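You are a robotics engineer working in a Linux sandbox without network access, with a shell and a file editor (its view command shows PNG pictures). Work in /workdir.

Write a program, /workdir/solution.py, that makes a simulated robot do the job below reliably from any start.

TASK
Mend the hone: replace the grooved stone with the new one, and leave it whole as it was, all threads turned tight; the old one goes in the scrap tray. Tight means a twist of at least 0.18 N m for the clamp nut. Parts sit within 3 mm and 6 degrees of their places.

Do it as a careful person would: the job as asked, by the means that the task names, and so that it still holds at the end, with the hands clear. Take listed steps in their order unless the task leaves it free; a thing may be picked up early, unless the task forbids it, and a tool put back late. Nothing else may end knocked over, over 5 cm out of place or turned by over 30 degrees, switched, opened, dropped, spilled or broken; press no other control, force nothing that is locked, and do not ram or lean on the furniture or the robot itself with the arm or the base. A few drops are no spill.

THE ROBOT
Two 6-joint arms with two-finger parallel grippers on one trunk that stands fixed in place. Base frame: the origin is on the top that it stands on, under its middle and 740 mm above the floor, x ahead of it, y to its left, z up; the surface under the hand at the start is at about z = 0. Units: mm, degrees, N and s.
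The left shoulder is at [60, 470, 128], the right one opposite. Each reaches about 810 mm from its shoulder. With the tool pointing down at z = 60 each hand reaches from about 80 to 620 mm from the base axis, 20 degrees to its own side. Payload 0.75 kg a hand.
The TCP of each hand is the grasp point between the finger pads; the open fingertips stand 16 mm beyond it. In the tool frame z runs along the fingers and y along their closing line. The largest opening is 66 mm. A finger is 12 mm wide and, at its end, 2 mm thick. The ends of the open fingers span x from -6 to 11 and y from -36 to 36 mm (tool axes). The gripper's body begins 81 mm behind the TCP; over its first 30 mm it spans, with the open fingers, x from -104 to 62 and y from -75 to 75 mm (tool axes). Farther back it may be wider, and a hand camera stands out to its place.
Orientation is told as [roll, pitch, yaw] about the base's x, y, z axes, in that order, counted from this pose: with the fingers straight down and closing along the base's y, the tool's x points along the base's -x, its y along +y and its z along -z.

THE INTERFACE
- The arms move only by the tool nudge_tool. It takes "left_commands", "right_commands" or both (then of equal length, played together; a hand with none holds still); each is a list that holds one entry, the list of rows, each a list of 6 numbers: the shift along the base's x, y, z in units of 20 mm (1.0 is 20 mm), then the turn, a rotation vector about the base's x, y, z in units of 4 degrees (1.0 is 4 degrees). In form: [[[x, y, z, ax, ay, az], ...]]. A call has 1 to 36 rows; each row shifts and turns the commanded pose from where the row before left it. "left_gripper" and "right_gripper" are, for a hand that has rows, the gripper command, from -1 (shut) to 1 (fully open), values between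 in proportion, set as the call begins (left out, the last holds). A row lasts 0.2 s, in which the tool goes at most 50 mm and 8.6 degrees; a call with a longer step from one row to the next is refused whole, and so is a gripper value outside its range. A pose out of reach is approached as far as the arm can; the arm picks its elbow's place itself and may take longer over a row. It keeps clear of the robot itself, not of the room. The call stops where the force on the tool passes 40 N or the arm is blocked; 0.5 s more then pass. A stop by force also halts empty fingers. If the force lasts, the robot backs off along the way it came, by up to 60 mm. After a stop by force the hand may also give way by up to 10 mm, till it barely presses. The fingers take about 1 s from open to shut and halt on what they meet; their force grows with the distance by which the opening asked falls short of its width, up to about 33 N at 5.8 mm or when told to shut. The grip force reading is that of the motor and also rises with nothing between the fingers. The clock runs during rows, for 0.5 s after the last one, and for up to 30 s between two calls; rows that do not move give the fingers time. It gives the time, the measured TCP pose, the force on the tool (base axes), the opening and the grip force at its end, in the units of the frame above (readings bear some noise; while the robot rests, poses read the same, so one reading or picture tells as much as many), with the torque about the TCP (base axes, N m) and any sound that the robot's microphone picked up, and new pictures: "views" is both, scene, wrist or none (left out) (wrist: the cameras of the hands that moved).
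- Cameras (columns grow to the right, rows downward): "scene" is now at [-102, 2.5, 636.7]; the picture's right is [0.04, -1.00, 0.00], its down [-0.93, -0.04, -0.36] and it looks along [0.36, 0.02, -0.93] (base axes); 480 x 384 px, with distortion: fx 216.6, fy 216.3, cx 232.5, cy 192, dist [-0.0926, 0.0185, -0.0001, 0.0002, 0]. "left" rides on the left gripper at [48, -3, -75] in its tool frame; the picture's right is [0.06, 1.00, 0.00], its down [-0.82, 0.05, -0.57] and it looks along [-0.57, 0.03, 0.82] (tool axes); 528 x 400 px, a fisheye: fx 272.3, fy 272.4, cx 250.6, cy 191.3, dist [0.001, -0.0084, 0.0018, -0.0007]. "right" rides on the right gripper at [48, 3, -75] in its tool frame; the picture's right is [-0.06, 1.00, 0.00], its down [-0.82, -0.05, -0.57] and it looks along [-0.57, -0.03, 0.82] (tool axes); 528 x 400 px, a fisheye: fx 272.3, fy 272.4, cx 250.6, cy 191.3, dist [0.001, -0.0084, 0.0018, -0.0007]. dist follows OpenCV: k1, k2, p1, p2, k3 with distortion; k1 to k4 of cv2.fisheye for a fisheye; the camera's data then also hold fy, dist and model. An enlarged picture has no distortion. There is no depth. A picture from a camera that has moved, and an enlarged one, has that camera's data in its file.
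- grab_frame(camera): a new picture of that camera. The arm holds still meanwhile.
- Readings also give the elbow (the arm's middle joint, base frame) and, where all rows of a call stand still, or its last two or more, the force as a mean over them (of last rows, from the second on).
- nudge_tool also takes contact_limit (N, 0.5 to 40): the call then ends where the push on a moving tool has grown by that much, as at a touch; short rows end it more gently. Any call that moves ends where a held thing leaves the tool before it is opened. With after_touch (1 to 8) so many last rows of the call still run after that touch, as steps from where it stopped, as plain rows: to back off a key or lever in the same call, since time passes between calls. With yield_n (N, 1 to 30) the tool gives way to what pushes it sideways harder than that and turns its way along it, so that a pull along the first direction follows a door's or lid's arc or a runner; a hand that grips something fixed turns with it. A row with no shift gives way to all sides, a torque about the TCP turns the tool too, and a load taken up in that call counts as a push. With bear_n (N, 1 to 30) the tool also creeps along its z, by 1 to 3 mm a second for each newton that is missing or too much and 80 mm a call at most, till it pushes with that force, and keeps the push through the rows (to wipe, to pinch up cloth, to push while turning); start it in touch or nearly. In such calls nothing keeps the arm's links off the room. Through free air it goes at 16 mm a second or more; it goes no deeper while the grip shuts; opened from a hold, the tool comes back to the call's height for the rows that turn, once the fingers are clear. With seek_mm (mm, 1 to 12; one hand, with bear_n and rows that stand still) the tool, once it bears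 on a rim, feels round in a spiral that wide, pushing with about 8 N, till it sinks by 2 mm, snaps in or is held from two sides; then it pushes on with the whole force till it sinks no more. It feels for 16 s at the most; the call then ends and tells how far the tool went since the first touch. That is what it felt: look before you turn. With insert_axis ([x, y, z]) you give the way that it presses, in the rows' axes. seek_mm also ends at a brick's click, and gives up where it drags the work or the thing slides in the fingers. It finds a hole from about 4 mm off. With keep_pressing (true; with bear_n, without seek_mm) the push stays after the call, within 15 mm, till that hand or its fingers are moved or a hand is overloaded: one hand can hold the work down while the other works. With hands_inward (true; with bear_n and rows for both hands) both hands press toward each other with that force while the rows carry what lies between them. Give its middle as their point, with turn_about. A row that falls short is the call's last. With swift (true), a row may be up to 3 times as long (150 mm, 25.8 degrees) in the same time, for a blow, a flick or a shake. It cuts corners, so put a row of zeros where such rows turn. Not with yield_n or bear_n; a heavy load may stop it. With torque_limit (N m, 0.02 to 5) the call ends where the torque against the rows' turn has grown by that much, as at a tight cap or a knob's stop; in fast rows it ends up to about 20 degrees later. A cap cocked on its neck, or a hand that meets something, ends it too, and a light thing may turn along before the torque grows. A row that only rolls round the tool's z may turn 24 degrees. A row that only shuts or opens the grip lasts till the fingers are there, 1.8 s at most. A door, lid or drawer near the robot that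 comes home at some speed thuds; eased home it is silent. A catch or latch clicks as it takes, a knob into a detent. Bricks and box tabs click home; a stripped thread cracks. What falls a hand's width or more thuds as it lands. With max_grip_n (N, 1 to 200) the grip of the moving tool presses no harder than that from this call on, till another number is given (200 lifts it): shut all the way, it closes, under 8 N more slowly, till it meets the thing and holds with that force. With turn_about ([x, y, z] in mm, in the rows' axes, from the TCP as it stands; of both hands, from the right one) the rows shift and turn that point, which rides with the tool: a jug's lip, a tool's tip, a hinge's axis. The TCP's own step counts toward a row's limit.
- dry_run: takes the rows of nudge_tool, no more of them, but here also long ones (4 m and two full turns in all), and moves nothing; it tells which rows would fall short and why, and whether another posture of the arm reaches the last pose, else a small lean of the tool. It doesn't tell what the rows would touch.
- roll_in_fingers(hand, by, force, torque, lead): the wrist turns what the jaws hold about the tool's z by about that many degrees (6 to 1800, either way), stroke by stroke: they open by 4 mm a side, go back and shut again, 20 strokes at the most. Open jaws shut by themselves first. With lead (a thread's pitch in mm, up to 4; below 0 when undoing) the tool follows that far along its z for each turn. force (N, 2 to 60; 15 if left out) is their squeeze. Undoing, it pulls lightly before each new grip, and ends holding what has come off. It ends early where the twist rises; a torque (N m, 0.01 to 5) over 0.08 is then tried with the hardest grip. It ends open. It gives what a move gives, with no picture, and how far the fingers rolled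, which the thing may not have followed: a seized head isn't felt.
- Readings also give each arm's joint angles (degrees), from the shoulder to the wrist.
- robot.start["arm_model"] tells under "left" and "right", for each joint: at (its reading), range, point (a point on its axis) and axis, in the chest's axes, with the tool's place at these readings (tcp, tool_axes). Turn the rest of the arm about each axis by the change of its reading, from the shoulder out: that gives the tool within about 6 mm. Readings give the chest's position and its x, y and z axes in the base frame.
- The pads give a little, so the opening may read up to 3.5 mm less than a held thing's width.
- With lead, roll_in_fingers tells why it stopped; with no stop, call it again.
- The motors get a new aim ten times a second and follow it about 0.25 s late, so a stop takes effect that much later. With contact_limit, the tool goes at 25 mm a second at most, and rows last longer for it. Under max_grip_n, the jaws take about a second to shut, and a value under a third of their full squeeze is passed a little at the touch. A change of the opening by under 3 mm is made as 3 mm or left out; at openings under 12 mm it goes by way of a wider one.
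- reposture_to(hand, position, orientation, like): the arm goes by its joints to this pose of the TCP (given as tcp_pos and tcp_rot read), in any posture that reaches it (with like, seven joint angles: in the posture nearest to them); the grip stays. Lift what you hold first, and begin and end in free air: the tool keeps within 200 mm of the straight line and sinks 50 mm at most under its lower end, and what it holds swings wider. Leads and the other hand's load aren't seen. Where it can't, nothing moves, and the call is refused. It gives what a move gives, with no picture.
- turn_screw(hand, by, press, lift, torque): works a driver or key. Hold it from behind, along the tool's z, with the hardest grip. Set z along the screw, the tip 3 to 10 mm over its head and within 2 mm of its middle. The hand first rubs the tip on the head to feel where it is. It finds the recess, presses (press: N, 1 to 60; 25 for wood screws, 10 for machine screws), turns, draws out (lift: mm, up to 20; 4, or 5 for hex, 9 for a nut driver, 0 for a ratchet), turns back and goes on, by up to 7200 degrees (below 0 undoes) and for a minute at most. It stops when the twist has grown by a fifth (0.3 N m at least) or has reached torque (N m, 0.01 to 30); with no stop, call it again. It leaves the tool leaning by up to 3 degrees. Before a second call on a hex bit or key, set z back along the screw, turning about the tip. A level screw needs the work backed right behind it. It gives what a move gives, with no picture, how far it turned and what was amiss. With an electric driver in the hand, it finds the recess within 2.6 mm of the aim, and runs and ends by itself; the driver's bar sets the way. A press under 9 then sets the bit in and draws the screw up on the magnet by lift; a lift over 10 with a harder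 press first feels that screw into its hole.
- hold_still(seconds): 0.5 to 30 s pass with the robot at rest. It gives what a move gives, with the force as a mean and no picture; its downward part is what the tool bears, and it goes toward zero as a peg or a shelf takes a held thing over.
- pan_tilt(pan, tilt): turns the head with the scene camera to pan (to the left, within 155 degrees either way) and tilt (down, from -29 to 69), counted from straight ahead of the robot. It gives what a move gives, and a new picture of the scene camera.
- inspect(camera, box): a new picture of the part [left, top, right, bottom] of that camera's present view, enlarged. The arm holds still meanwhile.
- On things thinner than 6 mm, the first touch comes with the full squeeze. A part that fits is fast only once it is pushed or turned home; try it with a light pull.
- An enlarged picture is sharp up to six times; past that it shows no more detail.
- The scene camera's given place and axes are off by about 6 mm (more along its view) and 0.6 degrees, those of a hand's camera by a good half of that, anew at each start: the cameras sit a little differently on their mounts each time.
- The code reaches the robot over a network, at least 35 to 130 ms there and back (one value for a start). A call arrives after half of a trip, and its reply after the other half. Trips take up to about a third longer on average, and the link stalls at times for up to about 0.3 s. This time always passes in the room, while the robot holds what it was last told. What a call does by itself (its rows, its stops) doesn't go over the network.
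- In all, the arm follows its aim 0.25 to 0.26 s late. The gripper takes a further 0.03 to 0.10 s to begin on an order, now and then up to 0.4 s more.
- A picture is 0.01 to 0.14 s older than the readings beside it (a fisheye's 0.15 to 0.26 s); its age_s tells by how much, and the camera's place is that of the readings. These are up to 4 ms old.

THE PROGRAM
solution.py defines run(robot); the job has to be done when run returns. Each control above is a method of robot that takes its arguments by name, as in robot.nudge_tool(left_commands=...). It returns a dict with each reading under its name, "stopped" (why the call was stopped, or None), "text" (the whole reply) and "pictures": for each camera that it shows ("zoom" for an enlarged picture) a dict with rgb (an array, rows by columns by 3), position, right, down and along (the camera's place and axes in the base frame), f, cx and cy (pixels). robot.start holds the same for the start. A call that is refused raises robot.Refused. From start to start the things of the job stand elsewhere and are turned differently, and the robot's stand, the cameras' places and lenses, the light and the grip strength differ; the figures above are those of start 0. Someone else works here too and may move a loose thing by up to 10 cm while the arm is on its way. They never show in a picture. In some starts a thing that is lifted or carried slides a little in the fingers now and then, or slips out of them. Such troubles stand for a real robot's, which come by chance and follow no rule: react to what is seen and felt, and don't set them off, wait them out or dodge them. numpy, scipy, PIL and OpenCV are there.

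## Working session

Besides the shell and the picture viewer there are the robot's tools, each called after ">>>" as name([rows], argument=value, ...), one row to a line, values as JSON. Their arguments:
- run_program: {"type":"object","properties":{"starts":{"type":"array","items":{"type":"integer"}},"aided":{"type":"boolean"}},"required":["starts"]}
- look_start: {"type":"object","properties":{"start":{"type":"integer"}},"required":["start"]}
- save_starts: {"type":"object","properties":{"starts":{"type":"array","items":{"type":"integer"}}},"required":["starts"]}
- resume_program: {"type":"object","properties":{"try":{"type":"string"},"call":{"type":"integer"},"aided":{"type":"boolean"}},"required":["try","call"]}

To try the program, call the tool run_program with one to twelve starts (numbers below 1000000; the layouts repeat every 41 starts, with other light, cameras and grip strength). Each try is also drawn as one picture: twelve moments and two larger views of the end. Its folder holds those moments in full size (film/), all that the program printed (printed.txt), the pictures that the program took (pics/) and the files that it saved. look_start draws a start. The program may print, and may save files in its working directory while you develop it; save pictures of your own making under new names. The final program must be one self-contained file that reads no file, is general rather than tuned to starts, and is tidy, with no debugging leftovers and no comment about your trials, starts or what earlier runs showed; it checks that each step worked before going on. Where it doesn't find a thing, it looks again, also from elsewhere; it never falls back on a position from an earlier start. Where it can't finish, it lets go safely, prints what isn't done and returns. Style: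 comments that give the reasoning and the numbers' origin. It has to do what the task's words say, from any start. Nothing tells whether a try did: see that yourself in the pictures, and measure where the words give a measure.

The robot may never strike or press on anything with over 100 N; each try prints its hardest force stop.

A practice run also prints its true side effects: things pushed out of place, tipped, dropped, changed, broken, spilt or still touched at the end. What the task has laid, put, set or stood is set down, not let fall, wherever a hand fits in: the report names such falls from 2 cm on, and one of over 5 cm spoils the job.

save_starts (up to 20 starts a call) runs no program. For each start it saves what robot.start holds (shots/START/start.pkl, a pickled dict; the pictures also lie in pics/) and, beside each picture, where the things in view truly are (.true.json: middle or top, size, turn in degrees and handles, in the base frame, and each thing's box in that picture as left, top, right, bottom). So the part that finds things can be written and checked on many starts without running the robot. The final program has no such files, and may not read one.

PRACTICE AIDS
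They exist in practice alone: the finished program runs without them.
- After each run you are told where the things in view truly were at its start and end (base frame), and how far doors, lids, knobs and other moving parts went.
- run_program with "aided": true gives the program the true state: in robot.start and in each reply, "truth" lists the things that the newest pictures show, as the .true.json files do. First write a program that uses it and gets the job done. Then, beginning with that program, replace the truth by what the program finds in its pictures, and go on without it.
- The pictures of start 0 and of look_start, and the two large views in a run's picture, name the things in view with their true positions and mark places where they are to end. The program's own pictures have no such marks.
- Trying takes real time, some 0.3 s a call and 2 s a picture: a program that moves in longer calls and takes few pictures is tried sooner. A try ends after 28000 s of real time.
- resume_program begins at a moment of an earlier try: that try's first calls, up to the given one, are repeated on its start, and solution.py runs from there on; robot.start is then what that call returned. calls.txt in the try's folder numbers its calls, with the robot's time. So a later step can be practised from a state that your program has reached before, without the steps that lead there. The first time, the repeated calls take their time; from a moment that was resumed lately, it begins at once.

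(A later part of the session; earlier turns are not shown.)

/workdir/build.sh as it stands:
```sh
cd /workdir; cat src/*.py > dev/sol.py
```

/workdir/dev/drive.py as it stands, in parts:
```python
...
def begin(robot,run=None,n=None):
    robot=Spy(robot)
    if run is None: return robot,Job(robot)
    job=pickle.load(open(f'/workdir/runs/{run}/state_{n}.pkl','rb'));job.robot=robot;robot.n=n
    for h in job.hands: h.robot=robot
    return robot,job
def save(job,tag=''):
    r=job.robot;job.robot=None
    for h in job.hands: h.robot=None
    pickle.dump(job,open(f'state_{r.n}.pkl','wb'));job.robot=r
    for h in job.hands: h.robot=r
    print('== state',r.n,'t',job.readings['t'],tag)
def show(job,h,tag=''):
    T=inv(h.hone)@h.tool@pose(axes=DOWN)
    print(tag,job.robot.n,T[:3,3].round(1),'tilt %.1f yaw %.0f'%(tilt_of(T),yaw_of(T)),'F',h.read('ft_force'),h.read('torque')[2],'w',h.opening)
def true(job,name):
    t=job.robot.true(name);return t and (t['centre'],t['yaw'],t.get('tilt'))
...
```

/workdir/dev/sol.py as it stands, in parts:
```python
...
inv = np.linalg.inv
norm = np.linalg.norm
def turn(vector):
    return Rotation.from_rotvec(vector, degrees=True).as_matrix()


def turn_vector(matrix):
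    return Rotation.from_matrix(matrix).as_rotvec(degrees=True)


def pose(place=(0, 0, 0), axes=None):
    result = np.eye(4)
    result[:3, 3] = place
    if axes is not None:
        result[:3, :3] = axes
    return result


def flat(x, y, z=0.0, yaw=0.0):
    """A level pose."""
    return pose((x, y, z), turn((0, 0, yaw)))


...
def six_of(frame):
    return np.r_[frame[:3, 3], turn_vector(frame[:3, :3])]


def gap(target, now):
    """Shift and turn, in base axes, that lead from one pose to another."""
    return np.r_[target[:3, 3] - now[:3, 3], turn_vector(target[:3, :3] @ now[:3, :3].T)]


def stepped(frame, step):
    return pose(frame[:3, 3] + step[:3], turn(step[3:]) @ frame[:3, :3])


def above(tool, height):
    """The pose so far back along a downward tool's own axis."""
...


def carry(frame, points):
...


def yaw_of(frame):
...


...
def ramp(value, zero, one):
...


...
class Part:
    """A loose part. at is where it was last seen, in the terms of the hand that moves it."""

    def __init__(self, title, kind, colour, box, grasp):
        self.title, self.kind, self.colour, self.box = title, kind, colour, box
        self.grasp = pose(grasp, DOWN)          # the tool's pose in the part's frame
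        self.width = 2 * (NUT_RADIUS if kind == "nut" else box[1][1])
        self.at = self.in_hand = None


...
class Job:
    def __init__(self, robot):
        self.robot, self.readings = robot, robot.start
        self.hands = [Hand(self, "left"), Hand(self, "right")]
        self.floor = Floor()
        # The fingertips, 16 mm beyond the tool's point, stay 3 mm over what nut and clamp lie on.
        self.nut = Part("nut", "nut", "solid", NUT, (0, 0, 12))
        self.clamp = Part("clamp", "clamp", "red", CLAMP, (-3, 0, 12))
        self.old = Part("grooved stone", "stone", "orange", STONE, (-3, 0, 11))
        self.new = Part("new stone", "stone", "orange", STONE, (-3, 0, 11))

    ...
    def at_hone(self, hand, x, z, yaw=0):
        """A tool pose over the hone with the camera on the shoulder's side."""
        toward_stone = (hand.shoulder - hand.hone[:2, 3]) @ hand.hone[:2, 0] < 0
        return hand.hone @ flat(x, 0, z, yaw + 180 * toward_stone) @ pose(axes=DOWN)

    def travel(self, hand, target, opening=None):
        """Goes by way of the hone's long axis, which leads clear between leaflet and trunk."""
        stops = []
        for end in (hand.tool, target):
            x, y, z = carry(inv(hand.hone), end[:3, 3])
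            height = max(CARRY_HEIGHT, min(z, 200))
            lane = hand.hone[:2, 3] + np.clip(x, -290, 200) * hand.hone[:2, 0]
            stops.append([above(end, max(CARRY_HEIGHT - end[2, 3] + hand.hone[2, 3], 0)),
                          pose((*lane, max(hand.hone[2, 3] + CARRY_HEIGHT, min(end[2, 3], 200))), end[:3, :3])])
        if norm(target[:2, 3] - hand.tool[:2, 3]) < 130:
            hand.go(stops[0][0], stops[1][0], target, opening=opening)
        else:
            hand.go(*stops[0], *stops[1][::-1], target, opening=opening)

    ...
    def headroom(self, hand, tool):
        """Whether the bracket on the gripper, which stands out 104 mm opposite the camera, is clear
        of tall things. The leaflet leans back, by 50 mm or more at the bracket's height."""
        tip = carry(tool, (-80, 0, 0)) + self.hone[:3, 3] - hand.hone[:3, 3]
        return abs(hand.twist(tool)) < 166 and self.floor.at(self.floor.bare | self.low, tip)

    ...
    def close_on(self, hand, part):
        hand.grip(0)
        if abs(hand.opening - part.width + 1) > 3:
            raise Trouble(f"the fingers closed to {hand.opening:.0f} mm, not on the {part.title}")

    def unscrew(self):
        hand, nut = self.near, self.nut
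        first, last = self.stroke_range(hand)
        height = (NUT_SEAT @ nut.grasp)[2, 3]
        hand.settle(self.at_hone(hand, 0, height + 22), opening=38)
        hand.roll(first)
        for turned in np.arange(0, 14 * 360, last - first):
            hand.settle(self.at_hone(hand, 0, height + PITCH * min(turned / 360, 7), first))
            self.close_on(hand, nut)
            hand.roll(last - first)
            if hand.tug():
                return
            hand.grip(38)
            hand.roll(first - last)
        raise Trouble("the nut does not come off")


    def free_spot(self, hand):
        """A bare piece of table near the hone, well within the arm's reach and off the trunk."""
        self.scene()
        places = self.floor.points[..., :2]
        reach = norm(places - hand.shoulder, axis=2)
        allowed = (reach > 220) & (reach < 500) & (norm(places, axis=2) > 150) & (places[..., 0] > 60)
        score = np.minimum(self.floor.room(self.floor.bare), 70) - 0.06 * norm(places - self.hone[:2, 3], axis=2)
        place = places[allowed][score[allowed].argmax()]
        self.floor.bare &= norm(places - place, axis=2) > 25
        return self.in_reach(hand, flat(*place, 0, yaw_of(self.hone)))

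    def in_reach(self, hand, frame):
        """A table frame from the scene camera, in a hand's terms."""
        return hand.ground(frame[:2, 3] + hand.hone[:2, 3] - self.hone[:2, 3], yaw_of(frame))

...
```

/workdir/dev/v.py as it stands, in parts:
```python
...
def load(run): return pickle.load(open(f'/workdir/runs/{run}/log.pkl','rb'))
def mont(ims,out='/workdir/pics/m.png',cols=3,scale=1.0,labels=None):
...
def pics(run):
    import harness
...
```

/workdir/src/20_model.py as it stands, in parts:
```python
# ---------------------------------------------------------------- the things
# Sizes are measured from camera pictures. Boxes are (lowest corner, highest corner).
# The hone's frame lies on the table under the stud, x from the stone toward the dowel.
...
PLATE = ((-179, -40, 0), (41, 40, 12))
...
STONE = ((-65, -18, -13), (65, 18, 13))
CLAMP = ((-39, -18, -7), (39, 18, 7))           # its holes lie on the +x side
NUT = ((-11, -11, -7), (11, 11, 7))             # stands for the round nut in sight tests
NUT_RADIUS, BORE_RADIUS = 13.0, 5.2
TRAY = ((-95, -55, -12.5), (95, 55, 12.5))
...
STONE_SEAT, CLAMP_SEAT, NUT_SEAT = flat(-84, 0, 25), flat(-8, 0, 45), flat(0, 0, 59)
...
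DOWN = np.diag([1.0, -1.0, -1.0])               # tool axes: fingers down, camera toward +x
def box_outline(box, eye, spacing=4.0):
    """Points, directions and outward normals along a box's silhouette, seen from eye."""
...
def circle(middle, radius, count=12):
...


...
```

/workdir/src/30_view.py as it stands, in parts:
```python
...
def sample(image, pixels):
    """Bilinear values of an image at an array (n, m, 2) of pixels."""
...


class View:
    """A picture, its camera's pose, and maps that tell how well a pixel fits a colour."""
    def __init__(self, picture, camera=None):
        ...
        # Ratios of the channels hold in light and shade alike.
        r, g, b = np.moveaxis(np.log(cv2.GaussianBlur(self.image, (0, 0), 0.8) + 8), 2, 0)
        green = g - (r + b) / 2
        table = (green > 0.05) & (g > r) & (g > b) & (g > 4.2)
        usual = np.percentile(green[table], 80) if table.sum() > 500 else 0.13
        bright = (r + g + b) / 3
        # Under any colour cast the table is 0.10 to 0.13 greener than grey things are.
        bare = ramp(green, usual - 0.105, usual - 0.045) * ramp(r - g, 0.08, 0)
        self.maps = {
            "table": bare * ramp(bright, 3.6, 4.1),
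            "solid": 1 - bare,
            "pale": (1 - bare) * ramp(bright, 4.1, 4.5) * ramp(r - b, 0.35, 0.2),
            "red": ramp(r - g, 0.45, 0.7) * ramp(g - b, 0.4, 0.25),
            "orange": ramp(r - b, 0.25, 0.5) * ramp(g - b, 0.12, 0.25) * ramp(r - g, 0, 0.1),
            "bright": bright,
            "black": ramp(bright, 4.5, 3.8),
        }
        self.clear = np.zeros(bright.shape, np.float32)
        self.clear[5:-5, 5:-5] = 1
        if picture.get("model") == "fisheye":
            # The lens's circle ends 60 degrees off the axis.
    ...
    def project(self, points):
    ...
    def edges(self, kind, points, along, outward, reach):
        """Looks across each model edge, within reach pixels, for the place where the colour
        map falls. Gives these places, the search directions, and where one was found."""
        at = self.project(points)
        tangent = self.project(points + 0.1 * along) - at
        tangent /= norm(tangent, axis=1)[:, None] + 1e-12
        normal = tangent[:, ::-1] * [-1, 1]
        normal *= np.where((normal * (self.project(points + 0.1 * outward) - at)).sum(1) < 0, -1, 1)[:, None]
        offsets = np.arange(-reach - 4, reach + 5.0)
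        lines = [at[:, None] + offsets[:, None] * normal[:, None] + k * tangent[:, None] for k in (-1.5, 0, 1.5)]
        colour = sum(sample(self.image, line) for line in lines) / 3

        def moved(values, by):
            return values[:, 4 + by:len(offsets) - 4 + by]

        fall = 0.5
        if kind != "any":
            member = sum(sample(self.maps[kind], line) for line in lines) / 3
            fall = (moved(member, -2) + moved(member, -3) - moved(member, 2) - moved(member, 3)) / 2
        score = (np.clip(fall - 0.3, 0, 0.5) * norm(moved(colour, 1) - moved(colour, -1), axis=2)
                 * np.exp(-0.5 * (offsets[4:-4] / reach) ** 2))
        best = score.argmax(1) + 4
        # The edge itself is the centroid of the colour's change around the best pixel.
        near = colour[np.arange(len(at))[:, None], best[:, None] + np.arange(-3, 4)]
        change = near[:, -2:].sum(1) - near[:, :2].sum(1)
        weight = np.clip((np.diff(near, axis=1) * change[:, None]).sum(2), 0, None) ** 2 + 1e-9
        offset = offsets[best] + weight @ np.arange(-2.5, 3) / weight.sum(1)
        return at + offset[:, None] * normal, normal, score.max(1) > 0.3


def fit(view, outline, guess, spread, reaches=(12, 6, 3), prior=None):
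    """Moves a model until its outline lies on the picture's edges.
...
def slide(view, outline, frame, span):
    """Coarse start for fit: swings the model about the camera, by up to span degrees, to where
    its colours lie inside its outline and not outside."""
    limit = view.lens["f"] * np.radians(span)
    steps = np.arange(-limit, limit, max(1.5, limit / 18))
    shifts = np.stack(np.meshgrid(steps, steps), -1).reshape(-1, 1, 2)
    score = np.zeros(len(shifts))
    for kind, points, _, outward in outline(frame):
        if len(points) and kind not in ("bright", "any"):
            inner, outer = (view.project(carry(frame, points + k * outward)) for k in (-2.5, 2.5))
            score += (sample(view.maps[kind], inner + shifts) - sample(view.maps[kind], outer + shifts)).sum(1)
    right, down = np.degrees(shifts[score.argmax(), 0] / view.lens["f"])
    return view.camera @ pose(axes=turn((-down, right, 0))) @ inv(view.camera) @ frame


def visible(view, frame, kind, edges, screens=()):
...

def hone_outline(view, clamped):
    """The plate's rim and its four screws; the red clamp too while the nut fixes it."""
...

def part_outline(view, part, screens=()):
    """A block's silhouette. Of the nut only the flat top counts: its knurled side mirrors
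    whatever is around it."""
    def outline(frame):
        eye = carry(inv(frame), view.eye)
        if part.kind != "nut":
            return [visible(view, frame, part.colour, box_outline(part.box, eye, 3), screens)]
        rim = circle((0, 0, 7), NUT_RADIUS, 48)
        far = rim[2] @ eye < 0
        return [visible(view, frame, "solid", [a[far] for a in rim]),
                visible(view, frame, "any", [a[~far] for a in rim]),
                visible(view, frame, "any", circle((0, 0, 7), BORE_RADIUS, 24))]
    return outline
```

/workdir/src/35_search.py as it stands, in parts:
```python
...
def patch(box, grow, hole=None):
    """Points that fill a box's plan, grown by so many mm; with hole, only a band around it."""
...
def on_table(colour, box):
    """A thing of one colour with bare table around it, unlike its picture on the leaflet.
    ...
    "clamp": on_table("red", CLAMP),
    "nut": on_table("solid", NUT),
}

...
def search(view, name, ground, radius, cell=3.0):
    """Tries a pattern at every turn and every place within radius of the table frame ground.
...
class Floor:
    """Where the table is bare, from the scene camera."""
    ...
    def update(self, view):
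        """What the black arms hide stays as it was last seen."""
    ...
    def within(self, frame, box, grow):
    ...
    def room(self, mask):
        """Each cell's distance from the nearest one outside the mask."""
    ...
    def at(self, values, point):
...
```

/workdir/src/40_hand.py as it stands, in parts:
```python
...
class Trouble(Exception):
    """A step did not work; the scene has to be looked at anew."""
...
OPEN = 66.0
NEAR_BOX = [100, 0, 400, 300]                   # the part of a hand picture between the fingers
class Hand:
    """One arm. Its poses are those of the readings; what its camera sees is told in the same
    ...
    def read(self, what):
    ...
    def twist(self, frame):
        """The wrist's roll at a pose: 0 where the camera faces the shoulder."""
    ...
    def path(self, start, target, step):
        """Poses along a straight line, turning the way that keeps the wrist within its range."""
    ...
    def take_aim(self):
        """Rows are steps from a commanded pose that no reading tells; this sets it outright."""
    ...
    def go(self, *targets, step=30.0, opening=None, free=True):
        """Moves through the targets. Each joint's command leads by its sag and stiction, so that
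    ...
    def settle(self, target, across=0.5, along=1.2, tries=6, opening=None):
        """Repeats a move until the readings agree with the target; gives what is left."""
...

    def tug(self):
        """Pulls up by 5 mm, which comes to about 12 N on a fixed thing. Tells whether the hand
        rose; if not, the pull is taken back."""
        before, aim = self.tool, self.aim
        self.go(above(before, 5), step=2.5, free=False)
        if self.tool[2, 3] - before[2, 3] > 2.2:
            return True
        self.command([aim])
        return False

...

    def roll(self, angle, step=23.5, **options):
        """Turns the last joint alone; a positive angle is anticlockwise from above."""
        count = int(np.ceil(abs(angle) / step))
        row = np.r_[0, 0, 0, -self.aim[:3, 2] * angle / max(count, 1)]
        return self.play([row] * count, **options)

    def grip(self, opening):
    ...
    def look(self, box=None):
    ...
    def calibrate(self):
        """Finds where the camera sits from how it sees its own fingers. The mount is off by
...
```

```bash
cd /workdir; python3 - <<'EOF'
p='/workdir/src/20_model.py';s=open(p).read()
s=s.replace("NUT_RADIUS, BORE_RADIUS = 13.0, 5.2","NUT_RADIUS = 12.65                              # of its flat top\nDOWEL_HOLE = 28.5                               # along the clamp")
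open(p,'w').write(s)

p='/workdir/src/30_view.py';s=open(p).read()
a=s.index('def part_outline')
s=s[:a]+'''def part_outline(view, part):
    """A block's silhouette. Of the nut only the flat top counts: its knurled side mirrors
    whatever is around it."""
    def outline(frame):
        if part.kind == "nut":
            return [visible(view, frame, part.colour, circle((0, 0, 7), NUT_RADIUS, 48))]
        return [visible(view, frame, part.colour, box_outline(part.box, carry(inv(frame), view.eye), 3))]
    return outline


'''
s=s.replace('''        fall = 0.5
        if kind != "any":
            member = sum(sample(self.maps[kind], line) for line in lines) / 3
            fall = (moved(member, -2) + moved(member, -3) - moved(member, 2) - moved(member, 3)) / 2
''','''        fall = (moved(member, -2) + moved(member, -3) - moved(member, 2) - moved(member, 3)) / 2
''')
s=s.replace('''        colour = sum(sample(self.image, line)''','''        member = sum(sample(self.maps[kind], line) for line in lines) / 3
        colour = sum(sample(self.image, line)''')
s=s.replace('''kind not in ("bright", "any")''','''kind != "bright"''')
s=s.replace('''            "pale": (1 - bare) * ramp(bright, 4.1, 4.5) * ramp(r - b, 0.35, 0.2),
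''','''            "grey": grey,
            "pale": grey * ramp(bright, 4.1, 4.5),
''')
s=s.replace('''        self.maps = {
''','''        grey = (1 - bare) * ramp(r - b, 0.35, 0.2)
        self.maps = {
''')
open(p,'w').write(s)

p='/workdir/src/35_search.py';s=open(p).read()
s=s.replace('''    "nut": on_table("solid", NUT),
''','''    "nut": [("grey", 14, patch(NUT, -2)), ("table", 14, patch(NUT, 22, 12))],
''')
open(p,'w').write(s)

p='/workdir/src/40_hand.py';s=open(p).read()
a=s.index('    def tug(self');b=s.index('    def roll(self')
s=s[:a]+'''    def raised(self, frame, height):
        """A pose so much higher along the true vertical, which is the hone's."""
        return stepped(frame, np.r_[height * self.hone[:3, 2], 0, 0, 0])

    def height_over(self, frame):
        return (self.tool[:3, 3] - frame[:3, 3]) @ self.hone[:3, 2]

    def relax(self):
        self.go(self.tool, free=False)

    def tug(self):
        """Pulls up by 5 mm, which comes to about 12 N on a fixed thing; tells whether the hand rose."""
        before = self.tool
        self.go(self.raised(before, 5), step=2.5, free=False)
        if self.height_over(before) > 2.2:
            return True
        self.relax()
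        return False

    def lower(self, target, start, end):
        """Goes down from start to end (heights over target) in short steps, until something bears
        the hand; the soft arm presses with about 10 N then. Gives the height reached."""
        for height in np.arange(start - 2.5, end - 2.5, -2.5):
            self.go(self.raised(target, height), step=2.5, free=False)
            if self.height_over(target) - height > 3.5:
                self.relax()
                break
        return self.height_over(target)

'''+s[b:]
open(p,'w').write(s)
EOF
cat > src/50_job.py <<'EOF'
# ---------------------------------------------------------------- the job

class Part:
    """A loose part. at is where it was last seen, in the terms of the hand that moves it."""

    def __init__(self, title, kind, colour, box, grasp, seat):
        self.title, self.kind, self.colour, self.box, self.seat = title, kind, colour, box, seat
        self.grasp = pose(grasp, DOWN)          # the tool's pose in the part's frame
        self.width = 2 * (NUT_RADIUS if kind == "nut" else box[1][1])
        self.lying = pose((0, 0, box[1][2]))    # its frame over that of the table under it
        self.at = None
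        self.in_hand = None                     # its pose in the tool's frame while it is held
        self.mounted = True                     # whether it sits in the hone


CARRY_HEIGHT = 102.0                            # of the tool; a held stone clears the stud by 15 mm
PITCH = 1.25
NUT_TRAVEL = 8.0                                # from its seat to the end of the thread
TIGHT, AIMED_TORQUE = 0.18, 0.27


class Job:
    def __init__(self, robot):
        self.robot, self.readings = robot, robot.start
        self.hands = [Hand(self, "left"), Hand(self, "right")]
        self.floor = Floor()
        # The fingertips, 16 mm beyond the tool's point, stay 3 mm over what nut and clamp lie on.
        self.nut = Part("nut", "nut", "grey", NUT, (0, 0, 12), NUT_SEAT)
        self.clamp = Part("clamp", "clamp", "red", CLAMP, (-3, 0, 12), CLAMP_SEAT)
        self.old = Part("grooved stone", "stone", "orange", STONE, (-3, 0, 11), STONE_SEAT)
        self.new = Part("new stone", "stone", "orange", STONE, (-3, 0, 11), STONE_SEAT)
        self.new.mounted = False

    def call(self, name, **arguments):
        self.readings = getattr(self.robot, name)(**arguments)
        return self.readings

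    # ------------------------------------------------------------ looking

    def scene(self):
        view = View(self.robot.grab_frame(camera="scene")["pictures"]["scene"])
        self.floor.update(view)
        return view

    def survey(self):
        for hand in self.hands:
            hand.go(pose(np.r_[hand.tool[:2, 3], 320], hand.tool[:3, :3]))
            hand.go(self.rest_pose(hand, 320))
            hand.take_aim()
        view = self.scene()
        found = {name: search(view, name, flat(150, 0), 480, 4.0) for name in ("hone", "tray", "stone")}
        self.hone, self.tray, stone = (found[name][0] for name in ("hone", "tray", "stone"))
        self.low = (self.floor.within(self.hone, PLATE, 30) | self.floor.within(self.tray, TRAY, 25)
                    | self.floor.within(stone, STONE, 25))
        self.near, self.far = sorted(self.hands, key=lambda hand: norm(hand.shoulder - self.tray[:2, 3]))
        self.new.at = stone @ self.new.lying

    def in_reach(self, hand, frame):
        """A table frame from the scene camera, in a hand's terms."""
        return hand.ground(frame[:2, 3] + hand.hone[:2, 3] - self.hone[:2, 3], yaw_of(frame))

    def fit_hone(self, hand, view, clamped=False, coarse=False):
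        outline = hone_outline(view, clamped)
        guess = slide(view, outline, hand.hone, 6) if coarse else hand.hone
        frame, share = fit(view, outline, guess, [20, 20, 20, 6, 6, 6], (14, 8, 4, 3), hand.hone)
        if share > 0.6:
            hand.hone = frame
        return share > 0.6

    def meet_hone(self, hand, x, heights):
        hand.hone = self.hone
        self.travel(hand, self.at_hone(hand, x, 150))
        hand.calibrate()
        view = hand.look()
        hand.hone, score = search(view, "hone", hand.hone, 60)
        self.fit_hone(hand, view, True, True)
        for z in heights:
            hand.go(self.at_hone(hand, x, z))
            self.fit_hone(hand, hand.look(), True)

    def fit_part(self, view, part, guess, spread):
        outline = part_outline(view, part)
        frame, share = fit(view, outline, guess, spread, (14, 8, 4, 3))
        if share < 0.75:
            other = fit(view, outline, slide(view, outline, guess, 7), spread, (14, 8, 4, 3), guess)
            frame, share = max((frame, share), other, key=lambda result: result[1])
        return frame if share > 0.55 else None

    def turn_to_hand(self, hand, part, frame):
        """Of the frames that describe the same lie of a part, the one that is handiest to grip."""
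        yaws = {"nut": range(0, 360, 15), "stone": (0, 180)}.get(part.kind, (0,))
        usual = hand.twist(self.at_hone(hand, 0, 0))

        def cost(choice):
            tool = choice @ part.grasp
            return abs(hand.twist(tool) - usual) + 120 * (not self.headroom(hand, tool))
        return min((frame @ flat(0, 0, 0, yaw) for yaw in yaws), key=cost)

    def locate(self, hand, part):
        """Looks at a loose part from above, where it was last seen and around there."""
        for attempt in range(3):
            if attempt:
                self.rest(hand)
                ground, score = search(self.scene(), part.kind, flat(*part.at[:2, 3]), 150 * attempt)
                if score < 0.3:
                    continue
                part.at = self.in_reach(hand, ground)
            ground = self.turn_to_hand(hand, part, hand.ground(part.at[:2, 3], yaw_of(part.at)))
            self.travel(hand, ground @ pose((0, 0, 110), DOWN), opening=OPEN)
            view = hand.look()
            ground, score = search(view, part.kind, ground, 110, 2.5)
            if score < 0.3:
                continue
            frame = self.fit_part(view, part, ground @ part.lying, self.lying_spread(part))
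            if frame is not None:
                if part.kind == "clamp":
                    ends = carry(frame, [[(DOWEL_HOLE, 0, 5), (-DOWEL_HOLE, 0, 5)]])
                    holed, plain = sample(view.image[..., 0], view.project(ends))[0]
                    frame = frame @ flat(0, 0, 0, 180 * (holed > plain))
                part.at = self.turn_to_hand(hand, part, frame)
                return
        raise Trouble(f"the {part.title} is not to be found")

    @staticmethod
    def lying_spread(part):
        """The nut's outline says little about its tilt, and nothing about its turn."""
        return [20, 20, 5, 0.05, 0.05, 0.01] if part.kind == "nut" else [20, 20, 8, 1, 1, 8]

    def check_hold(self, hand, part):
        """Measures where the part sits in the fingers; it can only slide along the pads."""
        if not self.holds(hand, part):
            raise Trouble(f"the {part.title} has left the fingers")
        view = hand.look(None if part.kind == "stone" else NEAR_BOX)
        pitch = 0.05 if part.kind == "nut" else 5
        frame = self.fit_part(view, part, hand.tool @ part.in_hand, [8, 1, 4, 0.05, pitch, 0.5])
        if frame is None:
            raise Trouble(f"the {part.title} sits askew in the fingers")
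        part.in_hand = inv(hand.tool) @ frame
        view.held = [(frame, part.box)]
        return view

    # ------------------------------------------------------------ moving about

    def rest_pose(self, hand, height):
        return flat(hand.shoulder[0] + 190, hand.shoulder[1] - 40 * hand.side, height, 180) @ pose(axes=DOWN)

    def rest(self, hand):
        self.travel(hand, self.rest_pose(hand, 260))

    def at_hone(self, hand, x, z, yaw=0):
        """A tool pose over the hone with the camera on the shoulder's side."""
        toward_stone = (hand.shoulder - hand.hone[:2, 3]) @ hand.hone[:2, 0] < 0
        return hand.hone @ flat(x, 0, z, yaw + 180 * toward_stone) @ pose(axes=DOWN)

    def travel(self, hand, target, opening=None):
        """Goes by way of the hone's long axis, which leads clear between leaflet and trunk."""
        ups, lanes = [], []
        for end in (hand.tool, target):
            ups.append(hand.raised(end, max(hand.hone[2, 3] + CARRY_HEIGHT - end[2, 3], 0)))
            along = np.clip(carry(inv(hand.hone), end[:3, 3])[0], -290, 200)
            lanes.append(pose((*(hand.hone[:2, 3] + along * hand.hone[:2, 0]), ups[-1][2, 3]), end[:3, :3]))
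        if norm(target[:2, 3] - hand.tool[:2, 3]) < 130:
            lanes = []
        hand.go(ups[0], *lanes, ups[1], target, opening=opening)

    def headroom(self, hand, tool):
        """Whether the bracket on the gripper, which stands out 104 mm opposite the camera, is clear
        of tall things. The leaflet leans back, by 50 mm or more at the bracket's height."""
        tip = carry(tool, (-80, 0, 0)) + self.hone[:3, 3] - hand.hone[:3, 3]
        return abs(hand.twist(tool)) < 166 and self.floor.at(self.floor.bare | self.low, tip)

    def free_spot(self, hand):
        """A bare piece of table near the hone, well within the arm's reach and off the trunk."""
        self.scene()
        places = self.floor.points[..., :2]
        reach = norm(places - hand.shoulder, axis=2)
        allowed = (reach > 220) & (reach < 500) & (norm(places, axis=2) > 150) & (places[..., 0] > 60)
        score = np.minimum(self.floor.room(self.floor.bare), 70) - 0.06 * norm(places - self.hone[:2, 3], axis=2)
        place = places[allowed][score[allowed].argmax()]
        self.floor.bare &= norm(places - place, axis=2) > 25
        return self.in_reach(hand, flat(*place, 0, yaw_of(self.hone)))

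    # ------------------------------------------------------------ taking and putting

    @staticmethod
    def holds(hand, part):
        return abs(hand.opening - part.width + 1) < 3     # the pads give by about a millimetre

    def close_on(self, hand, part):
        hand.grip(0)
        if not self.holds(hand, part):
            raise Trouble(f"the fingers closed to {hand.opening:.0f} mm, not on the {part.title}")

    def take(self, hand, part):
        if part.in_hand is not None:
            return
        if part.mounted:
            self.travel(hand, self.at_hone(hand, (part.seat @ part.grasp)[0, 3], CARRY_HEIGHT), opening=OPEN)
            self.fit_hone(hand, hand.look())
            part.at = hand.hone @ part.seat
            hand.settle(above(part.at @ part.grasp, 25), across=1.0, along=3, opening=part.width + 16)
        else:
            self.locate(hand, part)
            self.travel(hand, above(part.at @ part.grasp, 45))
            for height in (25,):
                hand.settle(above(part.at @ part.grasp, height), across=1.5, along=3)
                frame = self.fit_part(hand.look(), part, part.at, self.lying_spread(part))
                if frame is None:
                    raise Trouble(f"the {part.title} is no longer where it was")
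                part.at = frame
        miss = hand.settle(part.at @ part.grasp, across=0.6, opening=part.width + 16)
        if norm(miss[:3]) > 3.5:
            raise Trouble(f"the fingers do not get down beside the {part.title}")
        self.close_on(hand, part)
        part.in_hand, part.mounted = self.centred(inv(hand.tool) @ part.at), False
        hand.go(hand.raised(hand.tool, CARRY_HEIGHT - hand.height_over(hand.hone)), step=6)
        self.check_hold(hand, part)

    @staticmethod
    def centred(in_hand):
        """The closing pads centre and align a part; its offset and pitch along them stay."""
        pitch = turn_vector(in_hand[:3, :3] @ DOWN)[1]
        return pose(in_hand[:3, 3] * [1, 0, 1], turn((0, pitch, 0)) @ DOWN)

    def let_go(self, hand, part):
        part.at, part.in_hand = hand.tool @ part.in_hand, None
        hand.grip(part.width + 14)
        hand.go(hand.raised(hand.tool, 35), step=10)

    def put(self, hand, part, ground, clearance):
        """Sets a part down by feel; the table's height is known to about 8 mm."""
        self.travel(hand, hand.raised(ground @ part.lying @ inv(part.in_hand), clearance + 25))
        self.check_hold(hand, part)
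        target = ground @ part.lying @ inv(part.in_hand)
        hand.settle(hand.raised(target, clearance), across=2.0, along=2.0)
        if abs(hand.lower(target, clearance, -18)) > 11:
            raise Trouble(f"the {part.title} finds no flat place to lie")
        self.let_go(hand, part)

    def set_aside(self, part):
        self.take(self.near, part)
        self.put(self.near, part, self.free_spot(self.near), 12)

    def scrap(self):
        hand, part = self.near, self.old
        self.take(hand, part)
        tray, score = search(self.scene(), "tray", self.tray, 130)
        if score < 0.6:
            self.rest(hand)
            tray, score = search(self.scene(), "tray", self.tray, 300)
        self.tray = tray
        floor = self.turn_to_hand(hand, part, self.in_reach(hand, tray)) @ pose((0, 0, 4))
        self.put(hand, part, floor, 28)
        self.rest(hand)

    def insert(self, hand, part, hover, seat=None):
        """Lowers a held part toward its seat from hover mm above; gives how much is missing."""
        seat = part.seat if seat is None else seat
        self.travel(hand, hand.raised(hand.hone @ seat @ inv(part.in_hand), hover + 8))
        for _ in range(3):
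            before = hand.hone @ seat @ inv(part.in_hand)
            hand.settle(hand.raised(before, hover), across=0.4)
            view = self.check_hold(hand, part)
            if part.kind == "nut":
                self.fit_hone(hand, view)
            target = hand.hone @ seat @ inv(part.in_hand)
            if norm(gap(target, before)) < 1.0:
                break
        hand.settle(hand.raised(target, hover), across=0.4)
        return hand.lower(target, hover, -8)

    def mount(self, hand, part, hover, flip):
        self.take(hand, part)
        missing = self.insert(hand, part, hover, part.seat @ flat(0, 0, 0, 180 * flip))
        print("missing", missing)
        if missing > 2.5:
            raise Trouble(f"the {part.title} stops {missing:.0f} mm short of its seat")
        self.let_go(hand, part)
        part.mounted = True

    # ------------------------------------------------------------ the nut

    def stroke_range(self, hand):
        ends = []
        for way in (-15, 15):
            yaw = 0
            while abs(yaw) < 165 and self.headroom(hand, self.at_hone(hand, 0, 70, yaw + way)):
                yaw += way
            ends.append(yaw)
        return ends

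    def grip_nut(self, hand, rise, yaw):
        hand.settle(self.at_hone(hand, 0, (NUT_SEAT @ self.nut.grasp)[2, 3] + rise, yaw))
        self.close_on(hand, self.nut)

    def unscrew(self):
        hand, nut = self.near, self.nut
        first, last = self.stroke_range(hand)
        hand.settle(self.at_hone(hand, 0, 95), opening=38)
        hand.roll(first)
        for turned in np.arange(0, 12 * 360, last - first):
            self.grip_nut(hand, min(PITCH * turned / 360, NUT_TRAVEL), first)
            hand.roll(last - first)
            if hand.tug():
                nut.in_hand, nut.mounted = inv(nut.grasp), False
                hand.go(hand.raised(hand.tool, 20), step=5)
                hand.roll(-last)
                return
            hand.grip(38)
            hand.roll(first - last)
        raise Trouble("the nut does not come off")


EOF
sh build.sh
cat > solution.py <<'EOF'
import sys; sys.path.insert(0,'/workdir/dev')
from drive import *; from drive import _fit
def run(robot):
    robot,job=begin(robot)
    job.survey(); A,B=job.near,job.far
    job.meet_hone(B,-81,(120,90,66));job.rest(B);job.new.at=job.in_reach(B,job.new.at)
    job.meet_hone(A,0,(120,90));save(job,'met')
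    job.unscrew();save(job,'off')
    job.set_aside(job.nut);job.set_aside(job.clamp);job.scrap();save(job,'scrapped')
    job.mount(B,job.new,31,True);print(true(job,'new stone'));job.rest(B);save(job,'stone in')
    job.travel(A,job.at_hone(A,-11,75));job.fit_hone(A,A.look())
    job.mount(A,job.clamp,28,False);print(true(job,'stone clamp'));save(job,'clamp on')
    job.take(A,job.nut);print(six_of(job.nut.in_hand@job.nut.grasp))
    print(job.insert(A,job.nut,16));show(job,A);print(true(job,'clamp nut'));save(job,'nut on')
EOF
```

```text
(no output)
```

>>> run_program(starts=[1], aided=true)

```text
start 1: the program crashed; ended at 333 s after 197 calls; force stops 0; side effects: hn new is still touched; picture: runs/023_start1/film.png
truly, at the start (base frame, mm): new stone middle [201.0, 296.0, 13.0], turned -12.0 degrees; stone clamp middle [145.0, -1.0, 45.0], turned -90.0 degrees; clamp nut middle [145.0, -9.0, 59.0], turned -90.0 degrees; grooved stone middle [145.0, 75.0, 25.0], turned -90.0 degrees; tray top [56.0, -178.0, 4.0], turned -70.0 degrees; honing leaflet middle [416.0, 19.0, 133.0], turned -74.0 degrees; scrap tray middle [56.0, -178.0, 13.0], turned -70.0 degrees
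truly, at the end (base frame, mm): new stone middle [146.0, 74.0, 33.0], turned -90.0 degrees; stone clamp middle [260.0, -4.0, 7.0], turned -89.0 degrees; clamp nut middle [176.0, -115.0, 7.0], turned 163.0 degrees; grooved stone middle [60.0, -177.0, 17.0], turned -71.0 degrees; tray top [56.0, -178.0, 4.0], turned -70.0 degrees; scrap tray middle [56.0, -178.0, 13.0], turned -70.0 degrees; honing leaflet middle [416.0, 19.0, 133.0], turned -74.0 degrees; middling rawhide disc middle [205.0, -650.0, 7.0], turned -90.0 degrees; wide brass plate middle [115.0, -650.0, 4.0], turned -90.0 degrees; steel spacer middle [25.0, -650.0, 4.0], turned -90.0 degrees; smallest rawhide disc middle [115.0, -740.0, 7.0], turned -90.0 degrees
    search hone 0.86 [146. -16.] -90
    search tray 0.94 [  58. -188.] -72
    search stone 0.98 [202. 292.] -12
    fit 0.90 [-6.7  5.   1.   0.3  0.1  0.4]
    search hone 0.87 [146. -16.] -90
    fit 0.98 [ 1.8  0.5  0.8  0.8 -1.4  1.8]
    fit 0.97 [-0.3 -1.  -0.2 -0.1 -0.1  0. ]
    fit 0.95 [-0.5 -0.4  0.1  0.2 -0.2 -0.1]
    fit 0.98 [ 0.1 -0.5 -0.2 -0.1  0.  -0. ]
    fit 0.90 [ 2.1  0.1 -3.8 -0.1  0.3 -0.1]
    search hone 0.91 [146.   5.] -90
    fit 0.93 [ 2.3 -0.2  1.6  1.   1.8 -1.1]
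    fit 0.93 [ 0.9 -1.3  0.1 -0.1  0.1  0.1]
    fit 0.94 [ 1.4 -0.6 -0.2 -0.1  0.   0.1]
== state 24 t 41.2 met
== state 101 t 176.7 off
    fit 0.97 [-0.5 -0.  -0.8 -0.   0.   0. ]
    fit 0.91 [-0.4  0.3 -0.9 -0.1  0.3 -0.1]
    fit 1.00 [ 1.  -0.1  1.4  0.  -0.1 -0.5]
    fit 1.00 [-0.1 -0.   0.   0.  -0.1 -0. ]
    fit 0.92 [-0.5 -1.7 -1.3 -0.  -0.2 -0. ]
    fit 0.97 [ 0.9 -0.   0.4 -0.   0.1  0.1]
    search tray 0.94 [  60. -186.] -72
    fit 0.97 [ 0.  -0.1 -0.2  0.   0.2 -0.1]
== state 171 t 288.9 scrapped
    search stone 0.99 [207. 292.] 168
    fit 1.00 [ 4.7  1.1  0.3 -0.   0.   1.6]
    fit 1.00 [ 1.  -0.1  0.1 -0.1 -0.1 -0.1]
    fit 1.00 [ 0.   0.1  0.  -0.   0.1  0.1]
    fit 0.96 [ 0.   0.   0.3 -0.  -0.1 -0. ]
missing 8.923883010342633
Traceback (most recent call last):
  File "solution.py", line 10, in run
    job.mount(B,job.new,31,True);print(true(job,'new stone'));job.rest(B);save(job,'stone in')
    ~~~~~~~~~^^^^^^^^^^^^^^^^^^^
  File "/workdir/dev/sol.py", line 919, in mount
    raise Trouble(f"the {part.title} stops {missing:.0f} mm short of its seat")
sol.Trouble: the new stone stops 9 mm short of its seat
```

```bash
cd /workdir; python3 - <<'EOF'
import sys; sys.path.insert(0,'/workdir/dev')
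from harness import *
L=[x for x in read('023_start1') if x[0]!='note']
for i in range(182,198):
    r=L[i][2]
    if 'left_tcp_pos' in r: print(i,r['left_tcp_pos'],r['left_tcp_rot'],r['left_ft_force'],r['left_torque'])
EOF
cat > solution.py <<'EOF'
import sys; sys.path.insert(0,'/workdir/dev')
from drive import *; from drive import _fit
def run(robot):
    robot,job=begin(robot,'023_start1',171); A,B=job.near,job.far
    job.call('hold_still',seconds=.5)
    job.travel(A,job.at_hone(A,-60,100),opening=OPEN);job.fit_hone(A,A.look())
    for x,y,z,yaw in((-140,0,50,0),(-50,0,55,0),(-148,0,50,80),(-25,0,62,80)):
        A.go(A.hone@flat(x,y,90,yaw)@pose(axes=DOWN));A.settle(A.hone@flat(x,y,z+10,yaw)@pose(axes=DOWN),across=1);v=A.look([130,20,370,260]);pickle.dump((A.hone,v.camera),open(f'c{x}.pkl','wb'));A.go(above(A.tool,30))
EOF
```

```text
183 [141.0, 68.9, 70.0] [0.9, -0.4, -87.8] [-1.0, 2.6, -3.8] [-0.03, -0.01, -0.02]
184 [141.9, 66.9, 64.2] [1.0, -0.7, -88.6] [-1.1, 1.7, -2.3] [0.03, -0.03, 0.0]
186 [142.2, 66.7, 62.4] [0.9, -1.1, -88.3] [-0.5, 0.8, -3.0] [-0.02, -0.01, -0.02]
187 [142.6, 67.7, 59.0] [1.0, -0.9, -88.3] [0.4, 2.3, -3.4] [-0.08, -0.01, 0.02]
188 [142.8, 66.6, 57.6] [1.0, -1.0, -88.2] [-0.8, 2.3, -3.2] [-0.06, -0.06, 0.02]
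189 [142.2, 67.8, 53.5] [0.9, -1.0, -88.2] [-1.3, 0.9, -3.4] [0.01, -0.03, 0.0]
190 [142.6, 66.6, 53.3] [1.0, -1.1, -88.2] [0.5, 1.2, -2.0] [0.11, 0.04, 0.02]
191 [142.9, 68.0, 48.9] [1.1, -0.8, -88.2] [-0.7, 1.4, -3.3] [-0.08, 0.01, 0.0]
192 [142.8, 66.7, 47.2] [1.0, -1.1, -88.1] [-0.1, 0.1, -3.2] [0.02, 0.0, -0.03]
193 [143.1, 66.4, 45.8] [1.0, -1.3, -88.2] [-0.4, 2.3, -2.7] [0.01, 0.0, -0.01]
194 [143.4, 66.7, 43.6] [1.0, -1.3, -88.2] [-1.0, 2.4, -2.3] [-0.02, 0.0, -0.04]
195 [143.3, 66.5, 42.6] [1.0, -1.3, -88.1] [-1.1, 5.3, 0.6] [0.05, 0.02, 0.02]
196 [143.1, 66.5, 42.1] [0.9, -1.3, -88.0] [-2.6, 7.6, 4.4] [-0.04, -0.07, 0.01]
197 [143.0, 66.5, 42.3] [0.9, -1.2, -88.0] [0.1, 2.9, -2.7] [-0.06, -0.03, 0.0]
```

>>> resume_program(try="023_start1", call=171, aided=true)

```text
start 1: the program ran to its end; ended at 329 s after 23 calls; force stops 0; side effects: none; picture: runs/024_start1/film.png
truly, at the start (base frame, mm): new stone middle [201.0, 296.0, 13.0], turned -12.0 degrees; stone clamp middle [145.0, -1.0, 45.0], turned -90.0 degrees; clamp nut middle [145.0, -9.0, 59.0], turned -90.0 degrees; grooved stone middle [145.0, 75.0, 25.0], turned -90.0 degrees; tray top [56.0, -178.0, 4.0], turned -70.0 degrees; honing leaflet middle [416.0, 19.0, 133.0], turned -74.0 degrees; scrap tray middle [56.0, -178.0, 13.0], turned -70.0 degrees
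truly, at the end (base frame, mm): new stone middle [201.0, 296.0, 13.0], turned -12.0 degrees; stone clamp middle [260.0, -4.0, 7.0], turned -89.0 degrees; clamp nut middle [176.0, -115.0, 7.0], turned 163.0 degrees; grooved stone middle [60.0, -177.0, 17.0], turned -71.0 degrees; tray top [56.0, -178.0, 4.0], turned -70.0 degrees; scrap tray middle [56.0, -178.0, 13.0], turned -70.0 degrees; honing leaflet middle [416.0, 19.0, 133.0], turned -74.0 degrees
    fit 0.88 [ 0.3  0.4  0.3 -0.   0.1  0.1]
```

```bash
cd /workdir; cat > dev/t9.py <<'EOF'
import sys;sys.path.insert(0,'/workdir/dev')
from sol import *; from v import *
P=[p for p in pics('024_start1') if p[1]=='right' and p[0]>0][1:]
ims=[]
for x,p in zip((-140,-50,-148,-25),P):
    H,C=pickle.load(open(f'/workdir/runs/024_start1/c{x}.pkl','rb'));v=View(p[2],C)
    im=np.clip(255*(p[2]['rgb']/200.)**.8,0,255).astype(np.uint8);im=cv2.resize(im,None,fx=1.6,fy=1.6)
    for z,c in((12,(255,160,0)),(20,(255,255,0))):
        q=v.project(carry(H,[(-149,-18,z),(-19,-18,z),(-19,18,z),(-149,18,z)]))
        cv2.polylines(im,[np.rint(((q+.5)*1.6-.5)*8).astype(np.int32)],True,c,1,cv2.LINE_AA,3)
    ims.append(im)
mont(ims,cols=2)
EOF
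python3 dev/t9.py
```

```text
(no output)
```

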